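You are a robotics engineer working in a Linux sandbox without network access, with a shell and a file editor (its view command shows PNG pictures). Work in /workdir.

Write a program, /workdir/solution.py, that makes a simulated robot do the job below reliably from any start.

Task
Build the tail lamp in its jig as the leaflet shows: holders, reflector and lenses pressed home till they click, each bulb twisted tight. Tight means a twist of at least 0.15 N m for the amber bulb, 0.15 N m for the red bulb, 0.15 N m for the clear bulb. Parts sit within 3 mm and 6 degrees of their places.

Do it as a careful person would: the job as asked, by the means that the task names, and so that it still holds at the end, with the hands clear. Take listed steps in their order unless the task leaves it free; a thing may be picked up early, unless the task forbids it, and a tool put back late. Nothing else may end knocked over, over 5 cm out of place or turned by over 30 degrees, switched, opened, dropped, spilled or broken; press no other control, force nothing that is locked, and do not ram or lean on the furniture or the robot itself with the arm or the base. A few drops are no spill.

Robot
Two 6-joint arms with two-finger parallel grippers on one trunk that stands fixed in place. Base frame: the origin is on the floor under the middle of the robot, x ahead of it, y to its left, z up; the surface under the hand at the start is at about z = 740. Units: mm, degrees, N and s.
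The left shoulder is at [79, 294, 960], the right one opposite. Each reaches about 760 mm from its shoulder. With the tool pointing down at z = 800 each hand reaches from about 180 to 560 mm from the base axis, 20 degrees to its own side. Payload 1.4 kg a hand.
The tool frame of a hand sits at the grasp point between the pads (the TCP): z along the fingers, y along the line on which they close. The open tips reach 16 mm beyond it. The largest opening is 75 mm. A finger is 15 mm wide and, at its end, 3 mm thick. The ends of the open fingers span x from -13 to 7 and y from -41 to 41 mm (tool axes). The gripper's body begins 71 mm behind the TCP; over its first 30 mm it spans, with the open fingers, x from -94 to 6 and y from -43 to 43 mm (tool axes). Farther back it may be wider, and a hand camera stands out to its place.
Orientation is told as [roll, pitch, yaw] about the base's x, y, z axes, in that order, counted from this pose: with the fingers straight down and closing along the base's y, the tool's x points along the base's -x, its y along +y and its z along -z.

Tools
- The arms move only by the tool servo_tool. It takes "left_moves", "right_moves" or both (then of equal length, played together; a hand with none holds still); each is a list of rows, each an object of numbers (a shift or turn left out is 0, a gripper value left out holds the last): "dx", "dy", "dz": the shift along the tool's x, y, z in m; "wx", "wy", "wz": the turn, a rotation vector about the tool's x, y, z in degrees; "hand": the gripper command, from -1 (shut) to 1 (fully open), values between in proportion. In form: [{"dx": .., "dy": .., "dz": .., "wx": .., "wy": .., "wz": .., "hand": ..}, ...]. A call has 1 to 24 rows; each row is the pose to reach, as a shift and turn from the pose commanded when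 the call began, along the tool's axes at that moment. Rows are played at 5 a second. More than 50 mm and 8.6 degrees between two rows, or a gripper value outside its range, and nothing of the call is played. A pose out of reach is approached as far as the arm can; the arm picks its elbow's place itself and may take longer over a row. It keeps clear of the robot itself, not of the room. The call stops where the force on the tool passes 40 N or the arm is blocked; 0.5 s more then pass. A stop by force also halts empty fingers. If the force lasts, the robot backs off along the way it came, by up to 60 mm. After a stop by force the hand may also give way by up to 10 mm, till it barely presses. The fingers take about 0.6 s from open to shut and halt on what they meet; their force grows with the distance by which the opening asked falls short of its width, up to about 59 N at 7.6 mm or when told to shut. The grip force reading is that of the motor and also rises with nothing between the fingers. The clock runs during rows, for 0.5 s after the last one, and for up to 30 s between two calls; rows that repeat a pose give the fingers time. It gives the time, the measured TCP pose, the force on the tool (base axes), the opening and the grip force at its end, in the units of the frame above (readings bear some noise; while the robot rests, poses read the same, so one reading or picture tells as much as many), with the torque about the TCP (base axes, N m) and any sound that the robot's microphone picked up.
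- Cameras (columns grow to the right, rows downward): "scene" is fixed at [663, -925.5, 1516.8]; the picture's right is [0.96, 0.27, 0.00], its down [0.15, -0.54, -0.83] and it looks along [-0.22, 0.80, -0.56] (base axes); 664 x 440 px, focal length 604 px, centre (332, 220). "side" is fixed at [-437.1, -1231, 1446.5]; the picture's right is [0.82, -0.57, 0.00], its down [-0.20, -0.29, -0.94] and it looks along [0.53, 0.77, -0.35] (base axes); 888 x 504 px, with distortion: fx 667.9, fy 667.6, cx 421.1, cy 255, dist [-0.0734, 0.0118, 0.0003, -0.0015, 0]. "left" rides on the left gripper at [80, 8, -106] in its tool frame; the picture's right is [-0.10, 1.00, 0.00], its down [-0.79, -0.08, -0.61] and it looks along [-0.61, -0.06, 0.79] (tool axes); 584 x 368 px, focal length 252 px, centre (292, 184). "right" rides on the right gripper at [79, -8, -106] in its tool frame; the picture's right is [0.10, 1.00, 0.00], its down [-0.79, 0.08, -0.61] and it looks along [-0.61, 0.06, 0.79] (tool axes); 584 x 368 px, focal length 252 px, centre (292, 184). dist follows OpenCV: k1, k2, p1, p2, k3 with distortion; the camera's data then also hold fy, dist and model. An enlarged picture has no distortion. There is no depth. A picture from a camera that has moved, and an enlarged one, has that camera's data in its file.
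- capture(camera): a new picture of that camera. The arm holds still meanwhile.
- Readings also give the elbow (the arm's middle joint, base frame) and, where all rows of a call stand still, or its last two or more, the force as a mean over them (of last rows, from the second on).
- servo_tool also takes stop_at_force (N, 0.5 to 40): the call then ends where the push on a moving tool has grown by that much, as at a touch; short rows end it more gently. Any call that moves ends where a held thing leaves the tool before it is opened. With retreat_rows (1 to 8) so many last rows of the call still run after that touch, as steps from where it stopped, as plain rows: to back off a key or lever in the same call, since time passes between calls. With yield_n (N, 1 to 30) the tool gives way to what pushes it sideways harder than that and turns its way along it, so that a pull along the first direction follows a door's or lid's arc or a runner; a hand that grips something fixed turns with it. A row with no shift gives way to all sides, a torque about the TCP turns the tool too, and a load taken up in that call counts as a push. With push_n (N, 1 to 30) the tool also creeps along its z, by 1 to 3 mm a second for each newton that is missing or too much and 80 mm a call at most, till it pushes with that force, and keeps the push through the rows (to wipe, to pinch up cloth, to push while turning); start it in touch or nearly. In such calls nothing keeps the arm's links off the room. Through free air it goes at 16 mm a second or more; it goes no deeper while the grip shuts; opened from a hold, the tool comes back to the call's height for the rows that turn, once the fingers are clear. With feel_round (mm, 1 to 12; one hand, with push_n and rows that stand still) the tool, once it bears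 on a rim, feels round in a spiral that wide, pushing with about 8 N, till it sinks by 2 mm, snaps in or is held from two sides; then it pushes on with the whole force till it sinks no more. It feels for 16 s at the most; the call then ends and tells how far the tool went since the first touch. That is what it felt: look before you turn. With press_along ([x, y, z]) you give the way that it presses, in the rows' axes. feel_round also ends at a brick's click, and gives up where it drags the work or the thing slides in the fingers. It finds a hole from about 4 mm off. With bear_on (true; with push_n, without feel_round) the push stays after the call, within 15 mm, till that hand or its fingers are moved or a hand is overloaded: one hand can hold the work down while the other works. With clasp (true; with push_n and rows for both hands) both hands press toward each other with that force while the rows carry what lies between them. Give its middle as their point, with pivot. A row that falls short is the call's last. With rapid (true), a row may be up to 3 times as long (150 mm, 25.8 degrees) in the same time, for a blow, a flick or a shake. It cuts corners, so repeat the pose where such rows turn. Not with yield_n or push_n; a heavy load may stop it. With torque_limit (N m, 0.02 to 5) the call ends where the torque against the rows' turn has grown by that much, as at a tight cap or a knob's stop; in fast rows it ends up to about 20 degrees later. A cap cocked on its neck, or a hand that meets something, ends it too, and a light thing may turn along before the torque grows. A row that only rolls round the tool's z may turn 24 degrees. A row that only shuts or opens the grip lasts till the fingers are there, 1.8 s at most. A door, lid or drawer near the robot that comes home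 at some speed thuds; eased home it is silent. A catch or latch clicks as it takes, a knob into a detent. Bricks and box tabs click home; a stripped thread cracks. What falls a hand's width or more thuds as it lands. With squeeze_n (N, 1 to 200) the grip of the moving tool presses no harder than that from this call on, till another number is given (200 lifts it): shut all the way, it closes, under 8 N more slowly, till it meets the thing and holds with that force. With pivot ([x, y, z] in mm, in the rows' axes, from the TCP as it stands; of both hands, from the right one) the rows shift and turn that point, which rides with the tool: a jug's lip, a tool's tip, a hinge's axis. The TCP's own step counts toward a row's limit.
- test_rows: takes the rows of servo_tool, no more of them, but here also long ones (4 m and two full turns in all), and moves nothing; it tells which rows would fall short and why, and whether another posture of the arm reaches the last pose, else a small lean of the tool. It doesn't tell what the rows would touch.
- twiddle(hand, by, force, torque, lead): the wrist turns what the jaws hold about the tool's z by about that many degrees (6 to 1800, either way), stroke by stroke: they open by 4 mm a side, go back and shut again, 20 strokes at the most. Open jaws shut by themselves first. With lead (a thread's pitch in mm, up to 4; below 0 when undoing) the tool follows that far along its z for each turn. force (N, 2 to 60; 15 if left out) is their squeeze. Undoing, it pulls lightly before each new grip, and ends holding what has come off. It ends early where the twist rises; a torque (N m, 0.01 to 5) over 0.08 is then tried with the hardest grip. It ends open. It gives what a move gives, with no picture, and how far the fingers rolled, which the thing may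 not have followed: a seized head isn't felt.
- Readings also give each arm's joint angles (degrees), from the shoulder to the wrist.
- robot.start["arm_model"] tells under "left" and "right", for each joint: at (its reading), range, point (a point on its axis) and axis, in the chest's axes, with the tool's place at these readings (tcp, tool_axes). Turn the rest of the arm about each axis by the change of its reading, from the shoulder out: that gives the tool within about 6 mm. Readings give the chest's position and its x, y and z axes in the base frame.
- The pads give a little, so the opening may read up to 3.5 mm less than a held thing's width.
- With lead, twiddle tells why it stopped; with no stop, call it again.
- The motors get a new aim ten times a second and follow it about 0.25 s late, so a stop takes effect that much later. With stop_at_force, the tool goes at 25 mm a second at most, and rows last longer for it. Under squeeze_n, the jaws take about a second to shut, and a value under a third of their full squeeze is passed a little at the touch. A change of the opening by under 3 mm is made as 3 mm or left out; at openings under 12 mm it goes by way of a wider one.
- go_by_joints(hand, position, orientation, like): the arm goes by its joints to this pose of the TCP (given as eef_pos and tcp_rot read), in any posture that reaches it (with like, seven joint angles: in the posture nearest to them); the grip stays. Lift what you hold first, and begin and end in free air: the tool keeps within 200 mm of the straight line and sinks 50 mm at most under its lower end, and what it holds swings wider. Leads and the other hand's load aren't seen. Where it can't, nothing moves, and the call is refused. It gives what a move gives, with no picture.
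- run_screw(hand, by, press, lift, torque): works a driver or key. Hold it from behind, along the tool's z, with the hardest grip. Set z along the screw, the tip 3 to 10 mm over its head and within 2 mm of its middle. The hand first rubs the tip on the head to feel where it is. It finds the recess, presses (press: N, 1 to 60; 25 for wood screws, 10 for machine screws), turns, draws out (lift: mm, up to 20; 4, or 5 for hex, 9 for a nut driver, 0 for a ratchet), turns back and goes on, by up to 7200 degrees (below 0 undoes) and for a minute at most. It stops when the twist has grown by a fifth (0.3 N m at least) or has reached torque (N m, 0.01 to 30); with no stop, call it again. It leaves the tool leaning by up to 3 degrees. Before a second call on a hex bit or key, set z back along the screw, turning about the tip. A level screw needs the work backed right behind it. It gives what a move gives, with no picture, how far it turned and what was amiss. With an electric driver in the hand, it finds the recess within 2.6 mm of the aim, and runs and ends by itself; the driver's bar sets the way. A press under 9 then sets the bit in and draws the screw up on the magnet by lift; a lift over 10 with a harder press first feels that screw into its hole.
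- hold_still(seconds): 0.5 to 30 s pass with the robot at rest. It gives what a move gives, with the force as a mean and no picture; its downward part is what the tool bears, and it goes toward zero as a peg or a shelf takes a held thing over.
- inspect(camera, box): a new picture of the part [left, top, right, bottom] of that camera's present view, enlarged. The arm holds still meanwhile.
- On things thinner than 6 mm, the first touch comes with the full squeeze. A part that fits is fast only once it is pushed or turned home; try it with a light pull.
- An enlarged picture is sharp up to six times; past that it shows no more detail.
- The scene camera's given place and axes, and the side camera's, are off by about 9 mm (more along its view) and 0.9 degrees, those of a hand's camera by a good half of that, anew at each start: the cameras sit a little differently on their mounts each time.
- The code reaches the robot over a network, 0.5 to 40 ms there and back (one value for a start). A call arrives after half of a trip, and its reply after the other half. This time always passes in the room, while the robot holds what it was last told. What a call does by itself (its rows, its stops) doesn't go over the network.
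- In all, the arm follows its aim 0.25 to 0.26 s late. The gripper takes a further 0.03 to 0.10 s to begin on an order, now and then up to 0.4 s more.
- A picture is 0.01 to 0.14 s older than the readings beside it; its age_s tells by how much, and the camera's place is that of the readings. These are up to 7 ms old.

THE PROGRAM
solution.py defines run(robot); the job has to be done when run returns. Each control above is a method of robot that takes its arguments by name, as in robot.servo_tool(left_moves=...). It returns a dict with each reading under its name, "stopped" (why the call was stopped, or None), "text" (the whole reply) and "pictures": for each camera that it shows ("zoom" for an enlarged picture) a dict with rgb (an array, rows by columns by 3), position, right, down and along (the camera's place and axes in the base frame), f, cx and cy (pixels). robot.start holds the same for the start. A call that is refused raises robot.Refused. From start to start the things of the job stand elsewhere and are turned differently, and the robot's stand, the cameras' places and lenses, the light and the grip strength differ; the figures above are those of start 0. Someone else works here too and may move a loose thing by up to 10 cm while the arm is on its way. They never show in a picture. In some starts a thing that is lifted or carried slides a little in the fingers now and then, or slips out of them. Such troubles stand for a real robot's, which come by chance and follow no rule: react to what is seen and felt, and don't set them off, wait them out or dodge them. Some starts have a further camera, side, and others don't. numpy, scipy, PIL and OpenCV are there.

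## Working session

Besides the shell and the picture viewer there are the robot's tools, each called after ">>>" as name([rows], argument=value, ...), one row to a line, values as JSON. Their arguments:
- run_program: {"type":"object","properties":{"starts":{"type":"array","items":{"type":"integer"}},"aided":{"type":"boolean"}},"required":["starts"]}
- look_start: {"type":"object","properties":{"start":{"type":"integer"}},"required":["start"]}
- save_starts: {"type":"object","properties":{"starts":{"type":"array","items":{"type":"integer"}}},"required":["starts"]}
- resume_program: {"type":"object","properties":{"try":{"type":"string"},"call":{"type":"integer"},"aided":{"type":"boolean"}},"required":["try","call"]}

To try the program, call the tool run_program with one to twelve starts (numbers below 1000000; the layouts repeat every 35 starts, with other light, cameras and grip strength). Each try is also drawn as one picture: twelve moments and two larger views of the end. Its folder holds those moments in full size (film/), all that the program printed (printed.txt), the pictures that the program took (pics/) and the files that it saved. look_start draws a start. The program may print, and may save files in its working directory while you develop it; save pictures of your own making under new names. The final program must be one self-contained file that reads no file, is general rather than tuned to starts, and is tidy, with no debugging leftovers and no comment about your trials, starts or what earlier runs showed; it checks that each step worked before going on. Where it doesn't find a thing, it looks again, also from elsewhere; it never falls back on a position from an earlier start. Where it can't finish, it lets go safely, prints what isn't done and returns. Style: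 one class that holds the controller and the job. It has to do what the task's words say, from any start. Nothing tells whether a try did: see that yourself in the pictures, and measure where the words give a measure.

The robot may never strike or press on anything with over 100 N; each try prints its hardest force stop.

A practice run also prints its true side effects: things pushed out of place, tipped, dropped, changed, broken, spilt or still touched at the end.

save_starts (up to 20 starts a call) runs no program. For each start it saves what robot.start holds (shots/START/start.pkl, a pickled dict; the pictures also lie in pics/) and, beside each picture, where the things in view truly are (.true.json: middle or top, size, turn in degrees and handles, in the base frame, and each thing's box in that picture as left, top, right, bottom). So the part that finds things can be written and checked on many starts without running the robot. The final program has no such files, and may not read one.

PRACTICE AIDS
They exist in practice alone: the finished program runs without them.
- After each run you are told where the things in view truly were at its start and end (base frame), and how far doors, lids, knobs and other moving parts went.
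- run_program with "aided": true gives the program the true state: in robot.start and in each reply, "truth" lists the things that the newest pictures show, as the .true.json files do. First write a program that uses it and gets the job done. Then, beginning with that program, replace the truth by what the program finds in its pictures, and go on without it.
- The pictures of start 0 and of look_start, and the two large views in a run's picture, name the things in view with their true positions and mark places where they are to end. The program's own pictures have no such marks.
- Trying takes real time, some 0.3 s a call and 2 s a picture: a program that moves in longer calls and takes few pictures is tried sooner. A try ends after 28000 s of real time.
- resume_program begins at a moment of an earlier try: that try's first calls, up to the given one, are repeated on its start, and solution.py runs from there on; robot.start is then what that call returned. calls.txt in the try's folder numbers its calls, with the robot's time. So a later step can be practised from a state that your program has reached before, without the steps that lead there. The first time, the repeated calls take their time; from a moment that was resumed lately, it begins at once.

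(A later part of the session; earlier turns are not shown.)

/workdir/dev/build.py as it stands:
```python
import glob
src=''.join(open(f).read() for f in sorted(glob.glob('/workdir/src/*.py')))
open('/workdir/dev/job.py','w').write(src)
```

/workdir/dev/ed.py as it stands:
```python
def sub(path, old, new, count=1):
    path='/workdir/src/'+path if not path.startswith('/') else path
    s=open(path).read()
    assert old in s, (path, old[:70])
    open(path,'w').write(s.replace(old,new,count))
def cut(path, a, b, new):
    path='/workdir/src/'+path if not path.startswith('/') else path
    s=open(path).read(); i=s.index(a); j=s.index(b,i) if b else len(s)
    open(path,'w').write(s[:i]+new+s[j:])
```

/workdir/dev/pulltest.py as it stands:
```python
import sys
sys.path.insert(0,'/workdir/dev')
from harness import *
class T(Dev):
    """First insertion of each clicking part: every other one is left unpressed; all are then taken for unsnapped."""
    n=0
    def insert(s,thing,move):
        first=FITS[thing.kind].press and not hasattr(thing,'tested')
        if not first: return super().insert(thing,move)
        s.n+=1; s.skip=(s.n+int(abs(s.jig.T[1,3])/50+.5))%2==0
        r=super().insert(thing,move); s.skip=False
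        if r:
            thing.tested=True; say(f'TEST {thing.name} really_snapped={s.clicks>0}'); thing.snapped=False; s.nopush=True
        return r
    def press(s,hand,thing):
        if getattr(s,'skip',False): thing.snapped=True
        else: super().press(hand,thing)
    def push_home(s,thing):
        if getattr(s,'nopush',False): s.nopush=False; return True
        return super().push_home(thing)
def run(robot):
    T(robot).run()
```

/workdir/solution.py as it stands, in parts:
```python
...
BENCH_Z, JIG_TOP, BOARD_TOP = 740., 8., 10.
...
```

```bash
cd /workdir; cat src/70_seating.py
```

```text
    # ------------------------------------------------------------ seating the parts

    def lamp_shift(self, view):
        """By what motion the jig and the lamp in it lie off their known place in a view, if they show."""
        lamp = self.jig
        if self.housing.home:
            shape = join(lamp.shape, moved(self.housing.shape, inv(lamp.T) @ self.housing.T))
            lamp = Record(**{**vars(lamp), "shape": shape, "members": [self.housing]})
        tools = self.links(view.hand, view.joints + np.eye(7, 6) * JOINT_PLAY)[0]
        J = between(lamp.T, tools[6] @ inv(tools[:6]) @ lamp.T)
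        fit = self.refit(view, lamp, lamp.T, J.T @ J + np.diag(np.square([1.3, 1.3, 1.3, .4, .4, .3])), 5)
        return fit.T @ inv(lamp.T) if fit and fit.found > .5 else None

    def line_up(self, thing, hand):
        """The tool's pose that seats the held thing, as one picture shows both.

        Where the housing hides the jig, the jig's surveyed place will do."""
        places = np.array([self.seat(thing), self.tool(hand) @ thing.grip])
        view = self.picture(hand, np.vstack(apply(places, thing.corners)), 2.2)
        self.check_grip(view)
        off = self.lamp_shift(view)
        if off is None:
            off = self.lamp_shift(self.picture(hand))
        if off is None and thing is self.housing:
            off = np.eye(4)
        return None if off is None else self.upright(hand, off @ places[0])

    def approach(self, thing, move):
        """Brings the held thing to just over its seat and gives the tool's pose that seats it."""
        hand, fit = move.hand, FITS[thing.kind]
        for _ in range(4):
            goal = self.line_up(thing, hand) if self.still_holds(hand) else None
            if goal is None or angle_between(goal[:3, 2], move.release[:3, 2]) > 14:
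                break
            miss = between(shift(z=fit.entry + 6) @ goal, self.tool(hand))
            if norm(miss[:3]) < 6 and norm(miss[3:]) < 5:
                return goal
            climb = goal[2, 3] + fit.hover - self.aim(hand)[2, 3]
            if climb > 8:
                self.rise(hand, climb)
            if not (self.steer(hand, shift(z=fit.hover) @ goal, 3)
                    and self.steer(hand, shift(z=fit.entry + 6) @ goal, 3)):
                self.rise(hand, 12)
        return None

    def press(self, hand, thing):
        """Presses a part straight down, harder and harder, till it clicks or gives way without a click.

        A click may still come, or be told, while the load is being taken off."""
        fit, start, level = FITS[thing.kind], self.aim(hand), self.height(hand)
        for load in range(10, fit.press + 12, 4):
            gone = level - self.height(hand) > 2 * fit.catch + 3.5
            if self.clicks or gone or self.force(hand)[2] > fit.press or self.bear(hand, start, load):
                break
        if self.clicks < 1:
            self.bear(hand, start, 0)
        thing.snapped |= self.clicks > 0

    def shows_lamp_raised(self, view, part, by):
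        """Whether a view shows the lamp about so much higher at a part's place, rather than in the jig."""
        places = [self.housing.T, shift(z=by) @ self.housing.T]
        fits = [self.refit(view, self.housing, T, self.spread(self.housing, T, 2.5, 3.5, 1.5, 1)) for T in places]
        best = {False: 0, True: 0}
        for fit in filter(None, fits):
            raised = ((fit.T - self.housing.T) @ self.place_in_housing(part))[2, 3] > max(by / 2, 6)
            best[raised] = max(best[raised], fit.found)
        return best[True] > max(best[False] + .1, .45)

    def caught(self, hand):
        """Whether the held part has been right in, so that the lamp rises with it.  It is then put back down."""
        part = self.held[hand]
        seated = shift(z=self.seat(part)[2, 3] - (self.aim(hand) @ part.grip)[2, 3]) @ self.aim(hand)
        self.steer(hand, shift(z=LIGHT_PULL) @ seated, 4)
        if not self.shows_lamp_raised(self.picture(hand), part, self.height(hand) - seated[2, 3]):
            return False
        self.lower(hand, shift(z=-5) @ seated)
        return True

    def leave(self, thing, hand):
        """Lets go of a thing in its seat."""
        self.ease(hand)
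        self.let_go(hand, FITS[thing.kind].gap)
        thing.T = shift(z=FITS[thing.kind].catch) @ self.seat(thing)
        return True

    def insert(self, thing, move):
        """Brings the held thing into its seat, presses it if it has to click, and lets go of it there.

        Where it stays on the rim, it is not pressed, which would tilt it against its neighbours, but lined
        up anew and then tried a little to each side.  A bulb swings between the pads at such a touch, so it
        gets only one try from each grasp."""
        hand, fit = move.hand, FITS[thing.kind]
        if not self.travel(hand, shift(z=fit.hover) @ move.release, rest=2):
            return False
        if thing.kind == "lens":
            self.jaws(hand, 0, SQUEEZE)
        offsets = np.vstack([np.zeros((2, 3)), ring(fit.play, 0, n=4)[[1, 3, 0, 2]],
                             np.zeros((1, 3)), ring(1.6 * fit.play, 0, n=4)])
        for attempt, (x, y, _) in enumerate(offsets[thing.tries - 1:thing.tries] if thing.kind == "bulb" else offsets):
            goal = None if self.popped else self.approach(thing, move)
            if goal is None:
                break
            self.steer(hand, shift(x, y, fit.entry + 2.5) @ goal, 2.5)
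            self.clicks = 0
            left = self.lower(hand, shift(x, y, fit.catch - 5) @ goal) + fit.catch - 5
            inside = left < (fit.entry + fit.catch) / 2 or thing.kind == "bulb" and self.caught(hand)
            if fit.press and (self.clicks or left < (fit.entry + fit.catch) / 2 + 1.2 + attempt / 4):
                self.press(hand, thing)
            if self.still_holds(hand) and (thing.snapped or inside and (fit.entry > 10 or attempt > 5)):
                return self.leave(thing, hand)
            self.steer(hand, shift(z=fit.entry + 6) @ goal, 4)
        self.rise(hand, fit.hover)
        return False

    def push_home(self, thing):
        """Presses on a part in its seat with the fingertips.  Tells whether it was felt at about its height."""
        relief, top = self.relief(), self.seat(thing)[:3, 3]
        top[2] = under(relief[0], top)
        T = (shift(*top) @ turn(2, np.arange(0, 360, 15))[:, None] @ turn(1, np.arange(-36, 37, 12))
             @ pose(axes=DOWN) @ shift(z=-16))
        T = T.reshape(-1, 4, 4)
        costs = {hand: self.tool_costs(hand, shift(z=4) @ T, 6, relief) for hand in SIDE}
        hand = min(costs, key=lambda hand: costs[hand].min())
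        goal = T[costs[hand].argmin()]
        if not self.travel(hand, shift(z=40) @ goal, 17, 2):
            return False
        off = self.lamp_shift(self.picture(hand))
        goal = goal if off is None else off @ goal
        self.steer(hand, shift(z=14) @ goal, 3)
        self.clicks = 0
        felt = 1 < self.lower(hand, shift(z=-9) @ goal) < 15
        if felt or self.clicks:
            self.press(hand, thing)
        self.rise(hand, HOVER)
        return felt

    def sight_seated(self, view, thing, expected):
        """The fit of a thing that is expected in its seat, with the lamp's shift in that view, if both show."""
        off = self.lamp_shift(view)
        if off is None:
            return None
        for spread in ((1.2, 1.8, 1.5, 1), (3.5, 3, 7, 3)):
            fit = self.refit(view, thing, off @ expected, self.spread(thing, expected, *spread))
            if fit and fit.found > .55 and fit.colour > .3:
                fit.T, fit.off = self.untwisted(thing, fit.T, expected), off
                return fit
        return None

    def sightings_of(self, thing, expected):
        """The fits of a thing that is expected in its seat, from one side after the other."""
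        hand = "left" if self.jig.T[1, 3] > 0 else "right"
        hand = min(SIDE, key=lambda h: (norm(self.aim(h)[:3, 3] - self.parking(h)[:3, 3]) < 60, h != hand))
        for yaw in (None, -60 * SIDE[hand], 40 * SIDE[hand]):
            view = self.look(hand, self.jig.T[:3, 3], 240, apply(self.jig.T, self.jig.corners), yaw, opening=FULL_OPEN)
            fit = self.sight_seated(view, thing, expected)
            if fit:
                yield fit

    def check_housing(self):
        """Looks at the housing and notes whether it sits in the jig."""
        housing, housing.home = self.housing, False
        for fit in self.sightings_of(housing, self.jig.T):
            if np.less(self.apart(housing, fit.T, fit.off @ self.jig.T), (3, 2.5)).all():
                housing.T = self.jig.T @ step(between(fit.off @ self.jig.T, fit.T) * (.6, .6, 0, 0, 0, .6))
                housing.home = True
                break
        return housing.home

    def left_standing(self, thing):
        """Whether a part that was let go in its seat is still seen there, straight or not."""
        if (thing is self.housing or thing.T is None or self.holder_of(thing)
                or self.apart(thing, thing.T, self.seat(thing))[0] > 12):
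            return False
        fit = next(self.sightings_of(thing, thing.T), None)
        if fit and self.apart(thing, fit.T, fit.off @ self.seat(thing))[1] > 7:
            thing.T = inv(fit.off) @ fit.T
        return bool(fit)

    def overhead(self, thing, longest=0):
        """The easiest grasp from above of a seated thing, and how far it can turn clockwise from there."""
        relief, moves = self.relief(thing), []
        for hand in SIDE:
            for grasp in (grasp for grasp in thing.grasps if abs(grasp.lean) <= 36 and grasp.seating < HOPELESS):
                poses = grasp.poses[::-1]
                cost = worst = self.tool_costs(hand, thing.T @ poses, grasp.width, relief) + abs(grasp.lean) / 12
                for k in range(longest // 15 + 1):
                    worst = np.maximum(worst, np.roll(cost, -k))
                    if k >= 2 or not longest:
                        moves.append(Record(hand=hand, grasp=grasp, grip=inv(poses[worst.argmin()]), skew=0,
                                            stroke=15 * k, cost=worst.min() + longest / (15 * k or 1)))
        return min(moves, key=lambda move: move.cost)

    def take_seated(self, thing, move):
        """Grips a thing that stands in its seat.  Where it doesn't show time and again, the lamp tells its place."""
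        standing, opening = thing.T, min(move.grasp.width + 30, FULL_OPEN)
        if not self.travel(move.hand, shift(z=40) @ standing @ inv(move.grip), opening, 2):
            return False
        view = self.picture(move.hand, self.surroundings(thing, 30))
        fit = self.sight_seated(view, thing, standing)
        off = self.lamp_shift(view) if not fit and thing.tries > 3 else None
        if not fit and off is None:
            self.failed += [self.aim(move.hand)] * 2
            return False
        seen = fit.T if fit else off @ standing
        thing.T = shift(*apply(seen, move.grasp.point) - apply(standing, move.grasp.point)) @ standing
        return self.take(thing, move)

    def reseat(self, thing):
        """Takes a thing that stands in its seat with a straighter grasp, and seats it anew unless it is fast.

        One that is fast, and bears the whole press without a click, has clicked before."""
        move = self.overhead(thing)
        move.release = self.seat(thing) @ inv(move.grip)
        if not self.take_seated(thing, move):
            return False
        self.clicks = 0
        if not self.caught(move.hand):
            return self.insert(thing, move)
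        if FITS[thing.kind].press:
            self.press(move.hand, thing)
            thing.snapped = True
        return self.leave(thing, move.hand)

    def twist(self, hand, angles, **options):
        """Turns the held bulb clockwise.  The hand bears on it meanwhile, which keeps the holder from turning along."""
        axis = shift(*apply(self.aim(hand) @ self.held[hand].grip, (0, 0, GLOBE_Z)))
        return self.play(hand, axis @ turn(2, -np.array(angles)) @ inv(axis) @ self.aim(hand), None, 1,
                         load=BEARING, **options)

    def tighten(self, bulb):
        """Twists a bulb that stands in its holder, stroke by stroke, till it is felt to bear the torque.

        A stop that comes before the thread can have run out has to be felt twice."""
        standing, turned = bulb.T, 0
        for _ in range(7):
            move = self.overhead(bulb, 165)
            if not self.take_seated(bulb, move):
                bulb.T = standing
                return False
            hand, start, torque = move.hand, self.tool(move.hand), 0
            self.bear(hand, start, BEARING / 2)
            self.bear(hand, start, BEARING)
            if self.twist(hand, np.arange(5, move.stroke - 9, 5), torque_limit=TIGHT + .03):
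                self.bear(hand, self.tool(hand), BEARING)
                for _ in range(10):
                    self.twist(hand, [.9])
                    torque = self.reading[hand + "_moment"][2] - WRIST_FRICTION
                    if torque > TIGHT + .02:
                        break
            turned += norm(between(start, self.tool(hand))[3:])
            self.ease(hand)
            self.let_go(hand)
            bulb.T = standing
            if torque >= TIGHT:
                if turned > 60:
                    return True
                turned = 60
        return False
```

```bash
cd /workdir; cat src/60_handling.py src/80_job.py
```

```text
    # ------------------------------------------------------------ handling

    def steer(self, hand, goal, within, opening=None):
        """Moves the tool to a pose near by, and again if it rests too far from it.  Tells whether the way was free."""
        before, stops = self.force(hand), 0
        for _ in range(4):
            stopped = self.play(hand, [goal], opening, 1, 14, stop_at_force=12)
            miss, stops = between(self.tool(hand), goal), stops + bool(stopped)
            if stops > 1 or norm(self.force(hand)) > norm(before) + 8:
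                return False
            if norm(miss[:3]) < within and norm(miss[3:]) < within:
                break
            self.take_stock(hand, bool(stopped))
        return True

    def lower(self, hand, goal, force=10):
        """Goes straight down to a pose, or till something is met twice.  Gives the height that is left."""
        heights = []
        while len(heights) < 4 and self.play(hand, [goal], None, 1, 5, stop_at_force=force):
            heights.append(self.height(hand))
            if len(heights) > 1 and heights[-2] - heights[-1] < 2.5:
                break
        return self.height(hand) - goal[2, 3]

    def rise(self, hand, by, opening=None, stride=25):
        return self.play(hand, [shift(z=by) @ self.aim(hand)], opening, 0, stride)

    def jaws(self, hand, opening, squeeze=200):
        self.play(hand, [], opening, 1, squeeze_n=squeeze)

    def take(self, thing, move):
        """Comes down on a thing from right over it and grips it, a lens lightly.  Tells whether the hand holds it."""
        hand, grasp = move.hand, thing.T @ inv(move.grip)
        opening = min(move.grasp.width + 2 * JAW_GAP + abs(move.skew), FULL_OPEN)
        free = self.steer(hand, shift(z=30) @ grasp, 2.5, opening) and self.lower(hand, grasp) < 5
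        if free:
            if norm(between(self.tool(hand), grasp)[:3]) > 2.5 and self.force(hand)[2] < 5:
                self.take_stock(hand)
                self.steer(hand, grasp, 2.5)
            self.jaws(hand, 0, LIGHT_SQUEEZE if thing.kind == "lens" else SQUEEZE)
        if not free or not -6 < self.width(hand) - move.grasp.width < 3:
            self.jaws(hand, opening)
            self.rise(hand, HOVER)
            self.failed.append(grasp)
            return False
        grip = inv(self.tool(hand)) @ thing.T
        thing.grip = thing.anchor = shift(y=-apply(grip, move.grasp.point)[1]) @ grip
        thing.width, thing.grasp, thing.balked, self.held[hand] = self.width(hand), move.grasp, 0, thing
        return True

    def pick(self, thing, move):
        """Picks up a thing that has just been located, if it is still there."""
        hand, expected, point = move.hand, thing.T, thing.grasps[0].point
        if not self.travel(hand, shift(z=HOVER) @ askew(thing, point, move.skew) @ inv(move.grip), FULL_OPEN, 2):
            return False
        view = self.picture(hand, self.surroundings(thing, 22))
        fit = self.refit(view, thing, expected, self.spread(thing, expected, 2.5, 1.5, 2 if thing.leans else .7, 2))
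        if (not fit or fit.quality < .45 * min(thing.quality, .6) and fit.found < .85
                or self.apart(thing, fit.T, expected)[0] > (8 if fit.quality < .6 else 15)):
            return False
        thing.T = self.untwisted(thing, fit.T, expected)
        thing.T = askew(thing, point, move.skew)
        if not self.take(thing, move):
            return False
        self.rise(hand, HOVER)
        return self.still_holds(hand)

    @staticmethod
    def untwisted(thing, T, like):
        """The pose T with such turns about its z as don't show, so as to be most like another."""
        D = inv(T) @ like
        spin = np.degrees(np.arctan2(D[1, 0] - D[0, 1], D[0, 0] + D[1, 1]))
        return T @ turn(2, round(spin * thing.symmetry / 360) * 360 / thing.symmetry if thing.symmetry else spin)

    def refit(self, view, thing, T, cov, starts=3):
        """Fits a thing that is expected at T with a covariance, by the edges that nothing hides."""
        points, eye, held = apply(T, thing.shape.edges[:, :3]), view.T[:3, 3], self.held[view.hand]
        others = [(t, t.T) for t in self.known(thing, *getattr(thing, "members", ()))
                  if t.kind not in ("jig", "board", "leaflet")
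                  and norm(middle_of(t) - apply(T, thing.middle)) < t.radius + thing.radius + 50]
        if held and held is not thing:
            others.append((held, view.T @ inv(self.mount[view.hand]) @ held.grip))
        shows, covers = np.ones(len(points), bool), view.mask.copy()
        for other, place in others:
            bears = other.kind == "housing" and other is not held
            shows &= ~hidden(apply(inv(place), eye), apply(inv(place), points), other.shape.solids,
                             .4 if bears else -1.5)
            if not bears:
                covers |= covered(view, place, other.corners)
        shape = Record(edges=thing.shape.edges[shows], solids=thing.shape.solids)
        fits = list(filter(None, (fit_edges(view, shape, T, cov, 2 * sharpness(view), view.mask, start)
                                  for start in likely_poses(view, shape, T, cov, view.mask, starts))))
        for fit in fits:
            fit.colour = self.agreement(view, thing, fit.T, covers)[0]
            fit.quality = fit.colour * fit.found
        return max(fits, key=lambda fit: fit.merit + fit.colour, default=None)

    def still_holds(self, hand):
        """Whether the jaws are still round the thing; if not, notes where it was lost."""
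        thing = self.held[hand]
        if thing and (self.width(hand) < thing.width - 8 or self.reading[hand + "_grip_force"] < 3):
            thing.T, self.held[hand] = self.tool(hand) @ thing.grip, None
            thing.T[2, 3], thing.rests = BENCH_Z + 10, thing.all_rests
        return self.held[hand] is not None

    def fit_grip(self, view, grip, deviations, starts=1):
        """Fits the held thing near a grip, from which it may deviate about the pads' middle."""
        thing, tool = self.held[view.hand], view.T @ inv(self.mount[view.hand])
        J = carried(inv(grip) @ shift(*PAD))
        fit = self.refit(view, thing, tool @ grip, J @ np.diag(np.square(deviations)) @ J.T, starts)
        if not fit:
            return Record(grip=grip, found=0, score=0)
        fit.grip = inv(tool) @ self.untwisted(thing, fit.T, tool @ grip)
        swung = norm(between(thing.anchor, fit.grip)[3:])
        fit.score = max(fit.hits.sum() - .6 * (~fit.hits).sum(), 0) * (.5 + fit.colour) * (1 - swung / 150)
        return fit

    def check_grip(self, view):
        """Sees how the held thing sits between the fingers: about as it was gripped, or else slid down or swung.

        That it has moved so must show against a second background too."""
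        hand, thing = view.hand, self.held[view.hand]
        free, swing = (5, .7) if thing.kind == "bulb" else (1.2, 2)
        little, much = (1.2, .6, 1.2, free / 3, swing, free / 3), (3, .6, 3, free, 5, free)
        firm = self.fit_grip(view, thing.anchor, little, 3)
        thing.grip = firm.grip
        if firm.found > .85:
            return
        down = -self.tool(hand)[2, :3] * (1, 0, 1)
        changes = [(0, 0, 0, 0, y, 0) for y in range(-48, 49, 12)]
        changes += [(*down * slide, 0, y, 0) for slide in (7, 14, 21) for y in (-12, 0, 12)]
        changes += [(0, 0, 0, x, y, 0) for x in (-14, 14) for y in (-14, 0, 14) if thing.kind == "bulb"]
        loose = max((self.fit_grip(view, shift(*PAD) @ step(d) @ shift(*-PAD) @ thing.anchor, much) for d in changes),
                    key=lambda fit: fit.score)
        if loose.found > .65 and loose.score > 1.2 * firm.score:
            here = self.aim(hand)
            self.play(hand, [shift(z=30) @ here], None, 2)
            view = self.picture(hand, apply(self.tool(hand) @ loose.grip, thing.corners), 2.2)
            firm, loose = self.fit_grip(view, thing.anchor, little, 3), self.fit_grip(view, loose.grip, little, 2)
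            if loose.found > .65 and loose.score > 1.12 * firm.score:
                thing.grip = thing.anchor = loose.grip
                thing.grasp = min(thing.grasps,
                                  key=lambda grasp: norm(between(grasp.poses, inv(thing.grip)), axis=1).min())
            else:
                self.steer(hand, here, 3)

    def upright(self, hand, place):
        """The tool's pose, as near to the present one as may be, that brings the held thing to a place."""
        thing = self.held[hand]
        return self.untwisted(thing, place, self.aim(hand) @ thing.grip) @ inv(thing.grip)

    def let_go(self, hand, gap=JAW_GAP):
        """Opens the jaws by a gap a side and draws the hand off."""
        thing = self.held[hand]
        thing.T, self.held[hand] = self.tool(hand) @ thing.grip, None
        self.jaws(hand, min(thing.width + 2 * gap + 1, FULL_OPEN))
        self.rise(hand, HOVER - 15)

    def set_down(self, thing, move):
        """Puts the held thing on the bench; keeps it if it has swung or something seems to stand there."""
        hand, place = move.hand, move.release @ move.grip
        if not self.travel(hand, shift(z=HOVER) @ move.release, rest=2) or not self.still_holds(hand):
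            return
        self.check_grip(self.picture(hand, apply(self.tool(hand) @ thing.grip, thing.corners), 1.6))
        goal = self.upright(hand, place)
        if angle_between(goal[:3, 2], move.release[:3, 2]) > 14:
            if thing.balked < 2:
                thing.balked += 1
                return
            goal = shift(z=BENCH_Z - apply(move.release @ thing.grip, thing.corners)[:, 2].min()) @ move.release
        self.steer(hand, shift(z=14) @ goal, 4)
        if self.lower(hand, shift(z=-3) @ goal, 7) > 10 and not thing.balked:
            thing.balked += 1
            self.taken.append(np.r_[apply(place, thing.middle)[:2], BENCH_Z])
            self.rise(hand, HOVER)
        elif self.still_holds(hand):
            self.ease(hand)
            self.let_go(hand)
            thing.aside, thing.moves = False, thing.moves + 1

    def bear(self, hand, T, load):
        """Bears down with a load at the height that the tool has got to."""
        return self.play(hand, [shift(z=self.height(hand) - FLEX * load - T[2, 3]) @ T], None, 1, load=load)

    def ease(self, hand):
        """Takes the load off the hand, so that it stays where it is when the jaws open."""
        start = self.aim(hand)
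        for load in (0, -3, -6):
            if self.force(hand)[2] > 4:
                self.bear(hand, start, load)

    # ------------------------------------------------------------ the job

    def fetch(self, thing):
        """Gets a thing into a grasp that can seat it and gives that move.  A thing in the way only goes aside."""
        aside = thing.aside
        for _ in range(10):
            if not self.holder_of(thing):
                if aside and not thing.aside or thing.missed > 2:
                    break
                if not self.locate(thing):
                    thing.missed += 1
                    break
                thing.missed = 0
                move = self.plan(thing)
                if move.cost > HOPELESS and not self.draw_near(thing):
                    break
                if move.cost > HOPELESS or not self.pick(thing, move):
                    continue
            else:
                move = self.plan(thing)
            if move.final:
                return move
            self.set_down(thing, move)
        return None

    def draw_near(self, thing):
        """Brings a small thing that lies out of reach nearer: a lens is put over it and drawn back.

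        Tells whether that was worth trying."""
        spot = np.r_[middle_of(thing)[:2], BENCH_Z + 7]
        out = min((spot - self.shoulder[hand] for hand in SIDE), key=norm)
        radial = np.degrees(np.arctan2(out[1], out[0]))
        lenses = [t for t in self.loose() if t.kind == "lens" and t.T is not None]
        if thing.kind in ("housing", "lens") or norm(out[:2]) < FAR or not lenses:
            return False
        lens = min(lenses, key=lambda t: min(norm(middle_of(t) - self.shoulder[hand]) for hand in SIDE))
        lens.errand = shift(*spot) @ turn(2, radial) @ shift(x=-2)
        try:
            move = self.plan(lens).cost < AWKWARD and self.fetch(lens)
        finally:
            lens.errand = None
        if move and self.travel(move.hand, shift(z=HOVER - 10) @ move.release, rest=2):
            hand, relief = move.hand, self.relief(thing)
            self.jaws(hand, 0, SQUEEZE)
            self.steer(hand, shift(z=HOLDER_TOP + 8) @ move.release, 3)
            if self.lower(hand, move.release, 7) < 8:
                pulls = [np.linspace(0, -by, 5)[:, None] * about(2, radial + aside)[:, 0]
                         for by in (90, 60) for aside in (0, 20, -20, 40, -40)]
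                pull = max(pulls,
                           key=lambda pull: min(self.path_room(hand, pose(pull) @ move.release, relief).min(), 2))
                self.play(hand, pose(pull) @ move.release, None, 1, 6, stop_at_force=15)
                thing.T = shift(*pull[-1]) @ thing.T
            self.rise(hand, HOVER)
        self.lay_down()
        return bool(move)

    def on_jig(self, thing):
        corners = apply(inv(self.jig.T) @ thing.T, thing.corners)
        return (np.abs(corners[:, :2]) < self.jig.corners.max(0)[:2]).all(1).any()

    def clear_jig(self):
        """Moves aside what lies on the jig.  Tells whether it is then bare."""
        for _ in range(12):
            there = [t for t in self.loose() if t.T is not None and t.kind != "housing" and self.on_jig(t)]
            if not there:
                return True
            thing = max(there, key=lambda t: apply(t.T, t.corners)[:, 2].max())
            thing.aside = True
            self.fetch(thing)
        return False

    def install(self, thing):
        """Fetches, seats and fastens one part, and sees that it sits."""
        if not thing.snapped and not self.left_standing(thing):
            move = (thing is not self.housing or self.clear_jig()) and self.fetch(thing)
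            if not move or not self.insert(thing, move):
                return False
        if thing is self.housing:
            return self.check_housing()
        straight = self.apart(thing, thing.T, self.seat(thing))[1] < 7
        if thing.kind == "bulb":
            thing.home = (straight or self.reseat(thing)) and self.tighten(thing)
        else:
            if straight and not thing.snapped:
                self.push_home(thing)
            thing.home = thing.snapped or self.reseat(thing) and thing.snapped
        if thing.home:
            thing.T = None
            self.reshape_lamp()
            self.check_housing()
        return thing.home

    def reshape_lamp(self):
        """Makes the parts that are home a part of the housing's shape."""
        parts = [t for t in self.things.values() if t.home and t is not self.housing]
        places = [shift(z=-THREAD * (t.kind == "bulb")) @ self.place_in_housing(t) for t in parts]
        self.housing.shape = join(housing_shape(), *(moved(t.shape, T) for t, T in zip(parts, places)))

    def secure(self):
        """After a catch was heard to let go, presses all parts home again but the holders under lenses."""
        self.popped = False
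        for thing in [t for t in self.things.values() if t.snapped and t.home]:
            over = [t for t in self.things.values() if t.home and t is not thing and t is not self.housing
                    and norm(between(self.seat(t), self.seat(thing))[:2]) < 1]
            if thing.kind == "holder" and len(over) > 1 or self.push_home(thing) or self.push_home(thing):
                continue
            if thing.kind != "holder" or not over:
                thing.T, thing.home, thing.snapped = self.seat(thing), False, False
                self.reshape_lamp()

    def lay_down(self, at_all_costs=False):
        """Puts what is still held on the bench, if it can be laid down properly or has to go."""
        for hand in SIDE:
            for _ in range(4):
                thing = self.held[hand]
                if thing:
                    thing.aside = True
                    move = self.plan(thing)
                    if move.cost < AWKWARD or at_all_costs:
                        self.set_down(thing, move)
                    thing.aside = False

    def attempt(self, action, *arguments):
        """Runs a step.  One that the robot refuses, or that can't be worked out from the pictures, has failed."""
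        try:
            return action(*arguments)
        except (self.robot.Refused, ValueError, IndexError) as trouble:
            print(f"{action.__name__} failed: {trouble}")
            for hand in SIDE:
                self.take_stock(hand, slack=True)
            return False

    def build(self, parts):
        """Installs the parts in their order; a part that fails is tried anew a few times."""
        while not all(thing.home for thing in parts):
            thing = next(thing for thing in parts if not thing.home)
            thing.tries, thing.moves = thing.tries + 1, 0
            if thing.tries > 7:
                return
            if not self.attempt(self.install, thing):
                self.attempt(self.lay_down)
                if self.housing.home:
                    self.attempt(self.check_housing)
                if thing.tries > 1:
                    thing.rests = thing.all_rests
            for _ in range(3):
                if self.popped:
                    self.attempt(self.secure)

    def run(self):
        parts = sorted((t for t in self.things.values() if t.kind in FITS), key=lambda t: list(FITS).index(t.kind))
        if self.attempt(self.survey) or self.attempt(self.survey):
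            self.build(parts)
        self.attempt(self.lay_down, True)
        for hand in SIDE:
            self.attempt(self.travel, hand, self.parking(hand))
        undone = [thing.name for thing in parts if not thing.home]
        print("Not done: " + ", ".join(undone) if undone else "The tail lamp is built.")
```

```bash
cd /workdir; cp -r src src_bak12; cd dev; python3 - <<'EOF'
from ed import *
sub('60_handling.py','fit.quality < .45 * min(thing.quality, .6) and','fit.quality < .5 * min(thing.quality, .7) and')
sub('60_handling.py','''            thing.T[2, 3], thing.rests = BENCH_Z + 10, thing.all_rests
''','''            thing.T[2, 3], thing.rests = BENCH_Z + 10, thing.all_rests
            print(f"The {thing.name} slipped out of the {hand} hand.")
''')
EOF
cd ..; grep -n "slipped out" src/*.py; grep -n "min(thing.quality" src/*.py; python3 dev/build.py; cp dev/pulltest.py solution.py; cat dev/sm.sh; cat src/20_arms.py
```

```text
src/60_handling.py:105:            print(f"The {thing.name} slipped out of the {hand} hand.")
src/60_handling.py:59:        if (not fit or fit.quality < .5 * min(thing.quality, .7) and fit.found < .85
#!/bin/bash
# trouble summary of runs
for d in /workdir/runs/$1*; do echo "== $(basename $d) $(tail -n1 $d/printed.txt | cut -c1-80)"; python3 - $d <<'PY'
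import sys,re
L=open(sys.argv[1]+'/log.txt').read().splitlines(); n=0; out=[]
for l in L:
    if l.startswith(' lineup'): n+=1
    if l.startswith('= insert'):
        if n>2: out.append(f"{l[2:].split(' ->')[0]} x{n}")
        n=0
    m=re.search(r'cost([\d.]+)',l)
    if l.startswith('= ') and re.search('-> False',l) and 'left_standing' not in l or 'SLID' in l or 'lineup None' in l or 'sight_seated' in l and 'None' in l: out.append(re.sub(r' t\d+$','',l.strip('= ')).replace(' -> False','!').replace(' -> None','!'))
    elif l.startswith(' plan') and float(m[1])>25: out.append(' '.join(l.split()[:6]))
    elif "pop" in l: out.append("POP "+l.split()[0])
    elif l.startswith("= feel_in") or l.startswith("= push_home"): out.append(l[2:].split(" t")[0].replace(" ->",""))
    elif 'thud' in l: out.append('THUD '+l.split()[0])
    elif re.search('passed 40|blocked|left the tool|slip',l): out.append('STOP '+l.split()[0])
    elif 'Traceback' in l or 'Error' in l: out.append(l[:100])
o=[]
for x in out:
    if not o or o[-1]!=x: o.append(x)
print('; '.join(o[:28]),'...' if len(o)>28 else '')
PY
done


class TailLampJob:
    """The controller of both arms and the job."""

    def __init__(self, robot):
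        self.robot, self.reading = robot, robot.start
        self.chest = np.array(robot.start["chest position"], float)
        self.shoulder = {h: self.chest + np.r_[robot.start["arm_model"][h]["point"][0][:2], 0] for h in SIDE}
        self.joint_offset = {h: np.zeros(6) for h in SIDE}
        self.arm_offset = {h: np.zeros(3) for h in SIDE}
        self.mount = {h: camera_mount(h) for h in SIDE}
        self.wanted = {h: self.read_pose(h) for h in SIDE}
        self.commanded = dict(self.wanted)
        self.sense = {h: np.zeros(6) for h in SIDE}
        self.tint = {h: np.ones(3) for h in SIDE}
        self.held = {h: None for h in SIDE}
        self.rounds = {h: 0 for h in SIDE}
        self.clicks, self.popped = 0, False
        self.taken, self.failed = [], []
        self.sightings, self.solved = [], np.zeros(30)
        self.things = list_things()
        self.jig, self.housing = self.things["jig"], self.things["housing"]

    # ------------------------------------------------------------ kinematics

    def links(self, hand, q):
        """arm_links for the true arm at the motors' angles q."""
        return arm_links(hand, self.shoulder[hand] + self.arm_offset[hand], q + self.joint_offset[hand])

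    def joints_for(self, hand, T):
        """The motors' angles that put the tool truly at the poses T."""
        return arm_joints(hand, self.shoulder[hand] + self.arm_offset[hand], T) - self.joint_offset[hand]

    def bulk(self, hand, T, points):
        """Points of the hand and points round the wrist at the true tool poses T."""
        _, _, end, wrist = self.links(hand, self.joints_for(hand, T))
        centre = T[..., :3, 3] - T[..., :3, :3] @ WRIST_TO_TCP
        balls = np.stack([end, centre, centre - 50 * wrist[..., 0], centre + 55 * wrist[..., 0]], -2)
        balls = balls[..., None, :] + 42 * np.vstack([np.eye(3), -np.eye(3)])
        return np.concatenate([apply(T, points), balls.reshape(T.shape[:-2] + (24, 3))], -2)

    def margin(self, hand, T):
        """About how many degrees the arm keeps from its joints' ends and its trunk at the true tool poses T."""
        q = self.joints_for(hand, T)
        inside = np.minimum(q - JOINT_LOW, JOINT_HIGH - q).min(-1)
        stretch = q[..., 2] + self.joint_offset[hand][2] - JOINT_LOW[2] + 4
        x, y, z = np.moveaxis(self.bulk(hand, T, HAND_CORNERS) - self.chest, -1, 0)
        slab = np.maximum(x - SLAB_FRONT, z - SLAB_TOP).min(-1)
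        posts = np.minimum(np.maximum(x - 145, np.abs(y) - 15),
                           np.maximum(np.hypot(x - 60, np.abs(y) - 300) - 73, z - 84))
        return np.minimum.reduce([inside, stretch, slab - 5, posts.min(-1) / 2.5 + 2])

    def read_pose(self, hand):
        axes = Rotation.from_euler("xyz", self.reading[hand + "_tcp_rot"], degrees=True).as_matrix()
        return pose(self.reading[hand + "_eef_pos"], axes @ DOWN)

    def true_pose(self, hand, T):
        return self.links(hand, arm_joints(hand, self.shoulder[hand], T))[0]

    def motor_pose(self, hand, T):
        return arm_links(hand, self.shoulder[hand], self.joints_for(hand, T))[0]

    def tool(self, hand):
        """Where the tool truly is."""
        return self.true_pose(hand, self.read_pose(hand))

    def aim(self, hand):
        """Where the tool is truly meant to be."""
        return self.true_pose(hand, self.wanted[hand])

    def width(self, hand):
        return self.reading[hand + "_width"]

    def force(self, hand):
        return np.array(self.reading[hand + "_wrist_force"])

    def height(self, hand):
        """How high the tool is; the arm bends under a load, which the motors don't tell."""
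        return self.tool(hand)[2, 3] + FLEX * self.force(hand)[2]

    # ------------------------------------------------------------ moving

    def call(self, name, **arguments):
        """Calls the robot, keeps its readings and counts the catches that took, less those that let go."""
        reply = getattr(self.robot, name)(**arguments)
        if "clock" in reply:
            self.reading = reply
        heard = " ".join(line for line in reply["text"].splitlines() if line.startswith("heard"))
        self.clicks += heard.count("snap") + heard.count("click") - heard.count("pop")
        self.popped |= "pop" in heard
        return reply

    def play(self, hand, path, opening=None, rest=0, stride=40., load=0, **options):
        """Moves through the true tool poses of a path.  Gives the reason if it was stopped.

        Each joint is commanded ahead by the angle that its friction holds it back, and by the angle
        that it gives when the pads bear straight down with the load."""
        shoulder, wanted = self.shoulder[hand], self.wanted[hand]
        poses = subdivide(wanted, [self.motor_pose(hand, T) for T in path], stride, 7.2)
        ahead, q, slowed = [], arm_joints(hand, shoulder, wanted), paced(hand, shoulder, wanted, poses)
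        rest += 4 * (len(slowed) > len(poses))
        for T in slowed:
            q, before = arm_joints(hand, shoulder, T), q
            self.sense[hand] = np.clip(self.sense[hand] + (q - before) / .04, -1, 1)
            heights = (arm_links(hand, shoulder, q + np.eye(7, 6) / 100)[0] @ np.r_[PAD, 1])[:, 2]
            torques = load * np.degrees(heights[6] - heights[:6]) / 10
            ahead.append(arm_links(hand, shoulder, q + friction(q) * self.sense[hand] + torques / STIFFNESS)[0])
        ahead = subdivide(self.commanded[hand], ahead, 49, 8.5)
        ahead += (ahead or [self.commanded[hand]])[-1:] * rest
        self.wanted[hand], stopped = (poses or [wanted])[-1], None
        for first in range(0, len(ahead), 24):
            rows = self.rows(hand, ahead[first:first + 24], opening)
            reply = self.call("servo_tool", **{hand + "_moves": rows}, **options)
            self.commanded[hand] = ahead[first:first + 24][-1]
            stopped = reply["stopped"] or ("out of reach" if "out of reach" in reply["text"] else None)
            if stopped:
                break
        if stopped:
            self.take_stock(hand, slack=True)
        return stopped

    def rows(self, hand, poses, opening=None):
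        steps = between(self.commanded[hand], np.array(poses)) * (.001, .001, .001, 1, 1, 1)
        for before, spin in zip(steps[:, 3:], steps[1:, 3:]):
            if norm(spin - before) > 180:
                spin -= 360 * unit(spin)
        grip = {} if opening is None else {"hand": float(np.clip(2 * opening / FULL_OPEN - 1, -1, 1))}
        return [dict(zip(("dx", "dy", "dz", "wx", "wy", "wz"), d), **grip) for d in steps.tolist()]

    def in_reach(self, hand, path):
        """Asks the robot whether it can follow a path of true tool poses."""
        poses = self.motor_pose(hand, np.array(path)[::-(len(path) // 25 + 1)][::-1])
        return "fall short" not in self.call("test_rows", **{hand + "_moves": self.rows(hand, poses)})["text"]

    def take_stock(self, hand, slack=False):
        """Goes on from where the arm has come to rest, in free air or after a stop."""
        self.wanted[hand] = self.read_pose(hand)
        self.sense[hand] = self.sense[hand] * (not slack)
        q = arm_joints(hand, self.shoulder[hand], self.wanted[hand])
        self.commanded[hand] = arm_links(hand, self.shoulder[hand], q + friction(q) * self.sense[hand])[0]

    def joint_path(self, hand, start, goal):
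        a, b = self.joints_for(hand, start), self.joints_for(hand, goal)
        d = between(start, goal)
        n = int(max(np.abs(b - a).max() / 7, norm(d[3:]) / 7, norm(d[:3]) / 34)) + 1
        return self.links(hand, a + (b - a) * np.arange(1, n + 1)[:, None] / n)[0]

    # ------------------------------------------------------------ pictures

    def picture(self, hand, points=None, pad=1.15):
        """A picture from a hand's camera, enlarged to the given points if there are any."""
        self.take_stock(hand)
        shown = self.robot.start["pictures"][hand]
        size = np.array(shown["rgb"].shape[1::-1])
        box = None
        if points is not None:
            whole = Record(f=shown["f"], centre=np.array([shown["cx"], shown["cy"]]))
            u = np.clip(project(whole, apply(inv(self.tool(hand) @ self.mount[hand]), points)), 0, size)
            half = size / 2 * max((np.ptp(u, axis=0) / size).max() * pad, .2)
            if half[0] < .45 * size[0]:
                middle = np.clip((u.min(0) + u.max(0)) / 2, half, size - half)
                box = [int(v) for v in np.r_[middle - half, middle + half].round()]
        if box:
            shot = self.call("inspect", camera=hand, box=box)["pictures"]["zoom"]
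        else:
            shot = self.call("capture", camera=hand)["pictures"][hand]
        return self.make_view(hand, shot, self.width(hand))

    def make_view(self, hand, shot, width):
        axes = Rotation.from_matrix(np.array([shot["right"], shot["down"], shot["along"]]).T).as_matrix()
        rgb = np.asarray(shot["rgb"])
        view = Record(hand=hand, rgb=rgb, f=shot["f"], centre=np.array([shot["cx"], shot["cy"]]) - .5,
                      size=np.array(rgb.shape[1::-1]), width=width, colours={}, found=0,
                      smooth=cv2.GaussianBlur(rgb.astype(np.float32), (0, 0), .6 + shot["f"] / 2000),
                      joints=arm_joints(hand, self.shoulder[hand],
                                        pose(shot["position"], axes) @ inv(camera_mount(hand))))
        self.place_view(view)
        return view

    def place_view(self, view):
        """Sets a view's camera pose and the mask of the hand itself from the present calibration."""
        view.T = self.links(view.hand, view.joints)[0] @ self.mount[view.hand]
        mask, to_camera = np.zeros(view.size[::-1], np.uint8), inv(self.mount[view.hand])
        sections = ((16.5, -5, 3.2), (1, -19, 6.2), (-11, -30, 8.5), (-45, -70, 23.5), (-66, -90, 25))
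        for s in (-1, 1):
            for pair in zip(sections, sections[1:]):
                corners = [(x, s * (view.width / 2 + y), z) for z, back, thick in pair
                           for x, y in ((back, 0), (6.5, 0), (6.5, thick))]
                fill(mask, project(view, apply(to_camera, corners)))
        fill(mask, project(view, apply(to_camera, np.vstack([rect(50, 63, z, -43) for z in (-62, -100)]))))
        grow = 2 * int(1.5 + view.f / 250) + 1
        view.mask = cv2.dilate(mask, np.ones((grow, grow), np.uint8)) > 0

    def viewpoint(self, hand, point, distance, yaw, pitch, roll=0, raised=16):
        """The tool pose that puts a point so many degrees above the middle of the picture."""
        axes = about(2, yaw) @ about(1, pitch) @ about(0, roll) @ DOWN
        sight = self.mount[hand] @ turn(0, raised) @ (0, 0, distance, 1)
        return pose(point - axes @ sight[:3], axes)
```

>>> run_program(starts=[3024,3025,3026,3027], aided=true)

```text
start 3024: the program ran to its end; ended at 866 s after 658 calls; force stops 0; side effects: none; picture: runs/074_start3024/film.png
truly, at the start (base frame, mm): tail lamp housing middle [350.0, 50.0, 752.0], turned 114.0 degrees; green bulb holder middle [646.0, -118.0, 755.0], turned 17.0 degrees; blue bulb holder middle [414.0, -124.0, 755.0], turned 98.0 degrees; yellow bulb holder middle [449.0, -250.0, 765.0], turned -45.0 degrees; amber bulb middle [311.0, -136.0, 751.0], turned 141.0 degrees; red bulb middle [333.0, -332.0, 751.0], turned 152.0 degrees; clear bulb middle [587.0, 62.0, 751.0], turned 126.0 degrees; red reflector middle [302.0, -189.0, 747.0], turned -81.0 degrees; amber lens middle [440.0, 309.0, 768.0], turned 96.0 degrees; red lens middle [564.0, 257.0, 768.0],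 turned -94.0 degrees; clear lens middle [321.0, 281.0, 768.0], turned -8.0 degrees; orange lead middle [327.0, -505.0, 743.0]; white lead middle [416.0, -505.0, 743.0]; orange plug middle [306.0, -603.0, 747.0], turned -180.0 degrees; orange plug middle [348.0, -603.0, 747.0], turned -180.0 degrees; white plug middle [394.0, -603.0, 747.0], turned -180.0 degrees
truly, at the end (base frame, mm): tail lamp housing middle [499.0, 51.0, 760.0], turned -90.0 degrees; green bulb holder middle [499.0, 137.0, 769.0], turned 38.0 degrees; blue bulb holder middle [499.0, 75.0, 769.0], turned 81.0 degrees; yellow bulb holder middle [500.0, 13.0, 769.0], turned 1.0 degrees; amber bulb middle [499.0, 137.0, 792.0], turned 112.0 degrees; red bulb middle [499.0, 75.0, 792.0], turned 63.0 degrees; clear bulb middle [500.0, 13.0, 792.0], turned 65.0 degrees; red reflector middle [500.0, -43.0, 773.0], turned 90.0 degrees; amber lens middle [499.0, 137.0, 795.0], turned 180.0 degrees; red lens middle [499.0, 75.0, 795.0], turned 180.0 degrees; clear lens middle [500.0, 13.0, 795.0], turned 0.0 degrees; orange lead middle [327.0, -505.0, 743.0]; bulb board middle [444.0, -246.0, 751.0], turned -90.0 degrees; white lead middle [416.0, -505.0, 743.0]; orange plug middle [306.0, -603.0, 747.0], turned -180.0 degrees; orange plug middle [348.0, -603.0, 747.0], turned -180.0 degrees
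The tail lamp is built.

start 3025: the program ran to its end; ended at 876 s after 677 calls; force stops 0; side effects: none; picture: runs/074_start3025/film.png
truly, at the start (base frame, mm): tail lamp housing middle [304.0, 192.0, 752.0], turned 112.0 degrees; green bulb holder middle [545.0, 2.0, 755.0], turned -34.0 degrees; blue bulb holder middle [402.0, -157.0, 765.0], turned -139.0 degrees; yellow bulb holder middle [487.0, -269.0, 755.0], turned -178.0 degrees; amber bulb middle [268.0, -90.0, 751.0], turned 56.0 degrees; red bulb middle [428.0, 30.0, 759.0], turned 149.0 degrees; clear bulb middle [335.0, -31.0, 751.0], turned 172.0 degrees; red reflector middle [554.0, 90.0, 747.0], turned 87.0 degrees; amber lens middle [402.0, 470.0, 768.0], turned 146.0 degrees; red lens middle [549.0, 178.0, 768.0], turned -66.0 degrees; clear lens middle [280.0, 413.0, 768.0], turned -54.0 degrees; orange lead middle [277.0, -455.0, 743.0]; white lead middle [365.0, -455.0, 743.0]; orange plug middle [298.0, -553.0, 747.0], turned 180.0 degrees; green lead middle [453.0, -455.0, 743.0]; white plug middle [344.0, -553.0, 747.0], turned -180.0 degrees
truly, at the end (base frame, mm): tail lamp housing middle [449.0, 99.0, 760.0], turned -90.0 degrees; green bulb holder middle [449.0, 185.0, 769.0], turned -97.0 degrees; blue bulb holder middle [449.0, 123.0, 769.0], turned -139.0 degrees; yellow bulb holder middle [449.0, 61.0, 769.0], turned -156.0 degrees; amber bulb middle [449.0, 185.0, 792.0], turned 9.0 degrees; red bulb middle [449.0, 123.0, 792.0], turned 77.0 degrees; clear bulb middle [449.0, 61.0, 792.0], turned 82.0 degrees; red reflector middle [448.0, 5.0, 773.0], turned 90.0 degrees; amber lens middle [449.0, 185.0, 795.0], turned 90.0 degrees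; red lens middle [449.0, 123.0, 795.0], turned 179.0 degrees; clear lens middle [449.0, 61.0, 795.0], turned 90.0 degrees; orange lead middle [277.0, -455.0, 743.0]; white lead middle [365.0, -455.0, 743.0]; orange plug middle [256.0, -553.0, 747.0], turned -180.0 degrees; orange plug middle [298.0, -553.0, 747.0], turned 180.0 degrees; green lead middle [453.0, -455.0, 743.0]
The blue holder slipped out of the left hand.
The tail lamp is built.

start 3026: the program ran to its end; ended at 1213 s after 868 calls; force stops 0; side effects: none; picture: runs/074_start3026/film.png
truly, at the start (base frame, mm): tail lamp housing middle [522.0, 464.0, 752.0], turned -81.0 degrees; green bulb holder middle [757.0, -39.0, 755.0], turned -127.0 degrees; blue bulb holder middle [548.0, 88.0, 763.0], turned 129.0 degrees; yellow bulb holder middle [432.0, 2.0, 755.0], turned -37.0 degrees; amber bulb middle [486.0, -131.0, 761.0], turned 97.0 degrees; red bulb middle [479.0, -214.0, 751.0], turned 138.0 degrees; clear bulb middle [557.0, -32.0, 751.0], turned -127.0 degrees; red reflector middle [577.0, -270.0, 747.0], turned -85.0 degrees; amber lens middle [621.0, 336.0, 768.0], turned 167.0 degrees; red lens middle [415.0, 365.0, 768.0], turned 70.0 degrees; clear lens middle [411.0, 499.0, 768.0], turned 128.0 degrees; orange lead middle [377.0, -405.0, 743.0]; orange plug middle [356.0, -503.0, 747.0], turned -180.0 degrees; orange plug middle [398.0, -503.0, 747.0], turned 180.0 degrees; white lead middle [465.0, -405.0, 743.0]; white plug middle [444.0, -503.0, 747.0], turned -180.0 degrees
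truly, at the end (base frame, mm): tail lamp housing middle [550.0, 151.0, 760.0], turned -90.0 degrees; green bulb holder middle [550.0, 236.0, 769.0], turned -53.0 degrees; blue bulb holder middle [550.0, 174.0, 769.0], turned -158.0 degrees; yellow bulb holder middle [550.0, 113.0, 769.0], turned 116.0 degrees; amber bulb middle [550.0, 236.0, 793.0], turned 57.0 degrees; red bulb middle [550.0, 174.0, 792.0], turned 124.0 degrees; clear bulb middle [550.0, 113.0, 792.0], turned 118.0 degrees; red reflector middle [550.0, 57.0, 773.0], turned -91.0 degrees; amber lens middle [550.0, 237.0, 795.0], turned 90.0 degrees; red lens middle [550.0, 175.0, 795.0], turned -90.0 degrees; clear lens middle [550.0, 113.0, 795.0], turned 90.0 degrees; orange lead middle [377.0, -405.0, 743.0]; orange plug middle [356.0, -503.0, 747.0], turned -180.0 degrees; orange plug middle [398.0, -503.0, 747.0], turned 180.0 degrees; white lead middle [465.0, -405.0, 743.0]; white plug middle [444.0, -503.0, 747.0], turned -180.0 degrees
The tail lamp is built.

start 3027: the program ran to its end; ended at 989 s after 728 calls; force stops 1, the hardest at 40 N; side effects: none; picture: runs/074_start3027/film.png
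truly, at the start (base frame, mm): tail lamp housing middle [354.0, 38.0, 752.0], turned -86.0 degrees; green bulb holder middle [400.0, -171.0, 755.0], turned 169.0 degrees; blue bulb holder middle [306.0, -379.0, 755.0], turned -123.0 degrees; yellow bulb holder middle [516.0, -68.0, 763.0], turned -42.0 degrees; amber bulb middle [561.0, -181.0, 754.0], turned 58.0 degrees; red bulb middle [310.0, -227.0, 751.0], turned 121.0 degrees; clear bulb middle [459.0, -254.0, 755.0], turned 120.0 degrees; red reflector middle [484.0, -447.0, 747.0], turned 151.0 degrees; amber lens middle [547.0, 307.0, 768.0], turned -54.0 degrees; red lens middle [529.0, 208.0, 768.0], turned -29.0 degrees; clear lens middle [445.0, 286.0, 768.0], turned -2.0 degrees; bulb board middle [443.0, -327.0, 751.0], turned -91.0 degrees
truly, at the end (base frame, mm): tail lamp housing middle [500.0, -50.0, 760.0], turned -90.0 degrees; green bulb holder middle [500.0, 36.0, 769.0], turned -111.0 degrees; blue bulb holder middle [500.0, -26.0, 769.0], turned 134.0 degrees; yellow bulb holder middle [500.0, -88.0, 769.0], turned -60.0 degrees; amber bulb middle [500.0, 36.0, 792.0], turned 15.0 degrees; red bulb middle [500.0, -26.0, 792.0], turned 61.0 degrees; clear bulb middle [500.0, -88.0, 792.0], turned 89.0 degrees; red reflector middle [500.0, -144.0, 773.0], turned -90.0 degrees; amber lens middle [500.0, 36.0, 795.0], turned 179.0 degrees; red lens middle [500.0, -26.0, 795.0], turned -91.0 degrees; clear lens middle [500.0, -88.0, 795.0], turned 91.0 degrees; bulb board middle [443.0, -327.0, 751.0], turned -91.0 degrees; orange lead middle [327.0, -605.0, 743.0]; white lead middle [415.0, -605.0, 743.0]
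The tail lamp is built.
```

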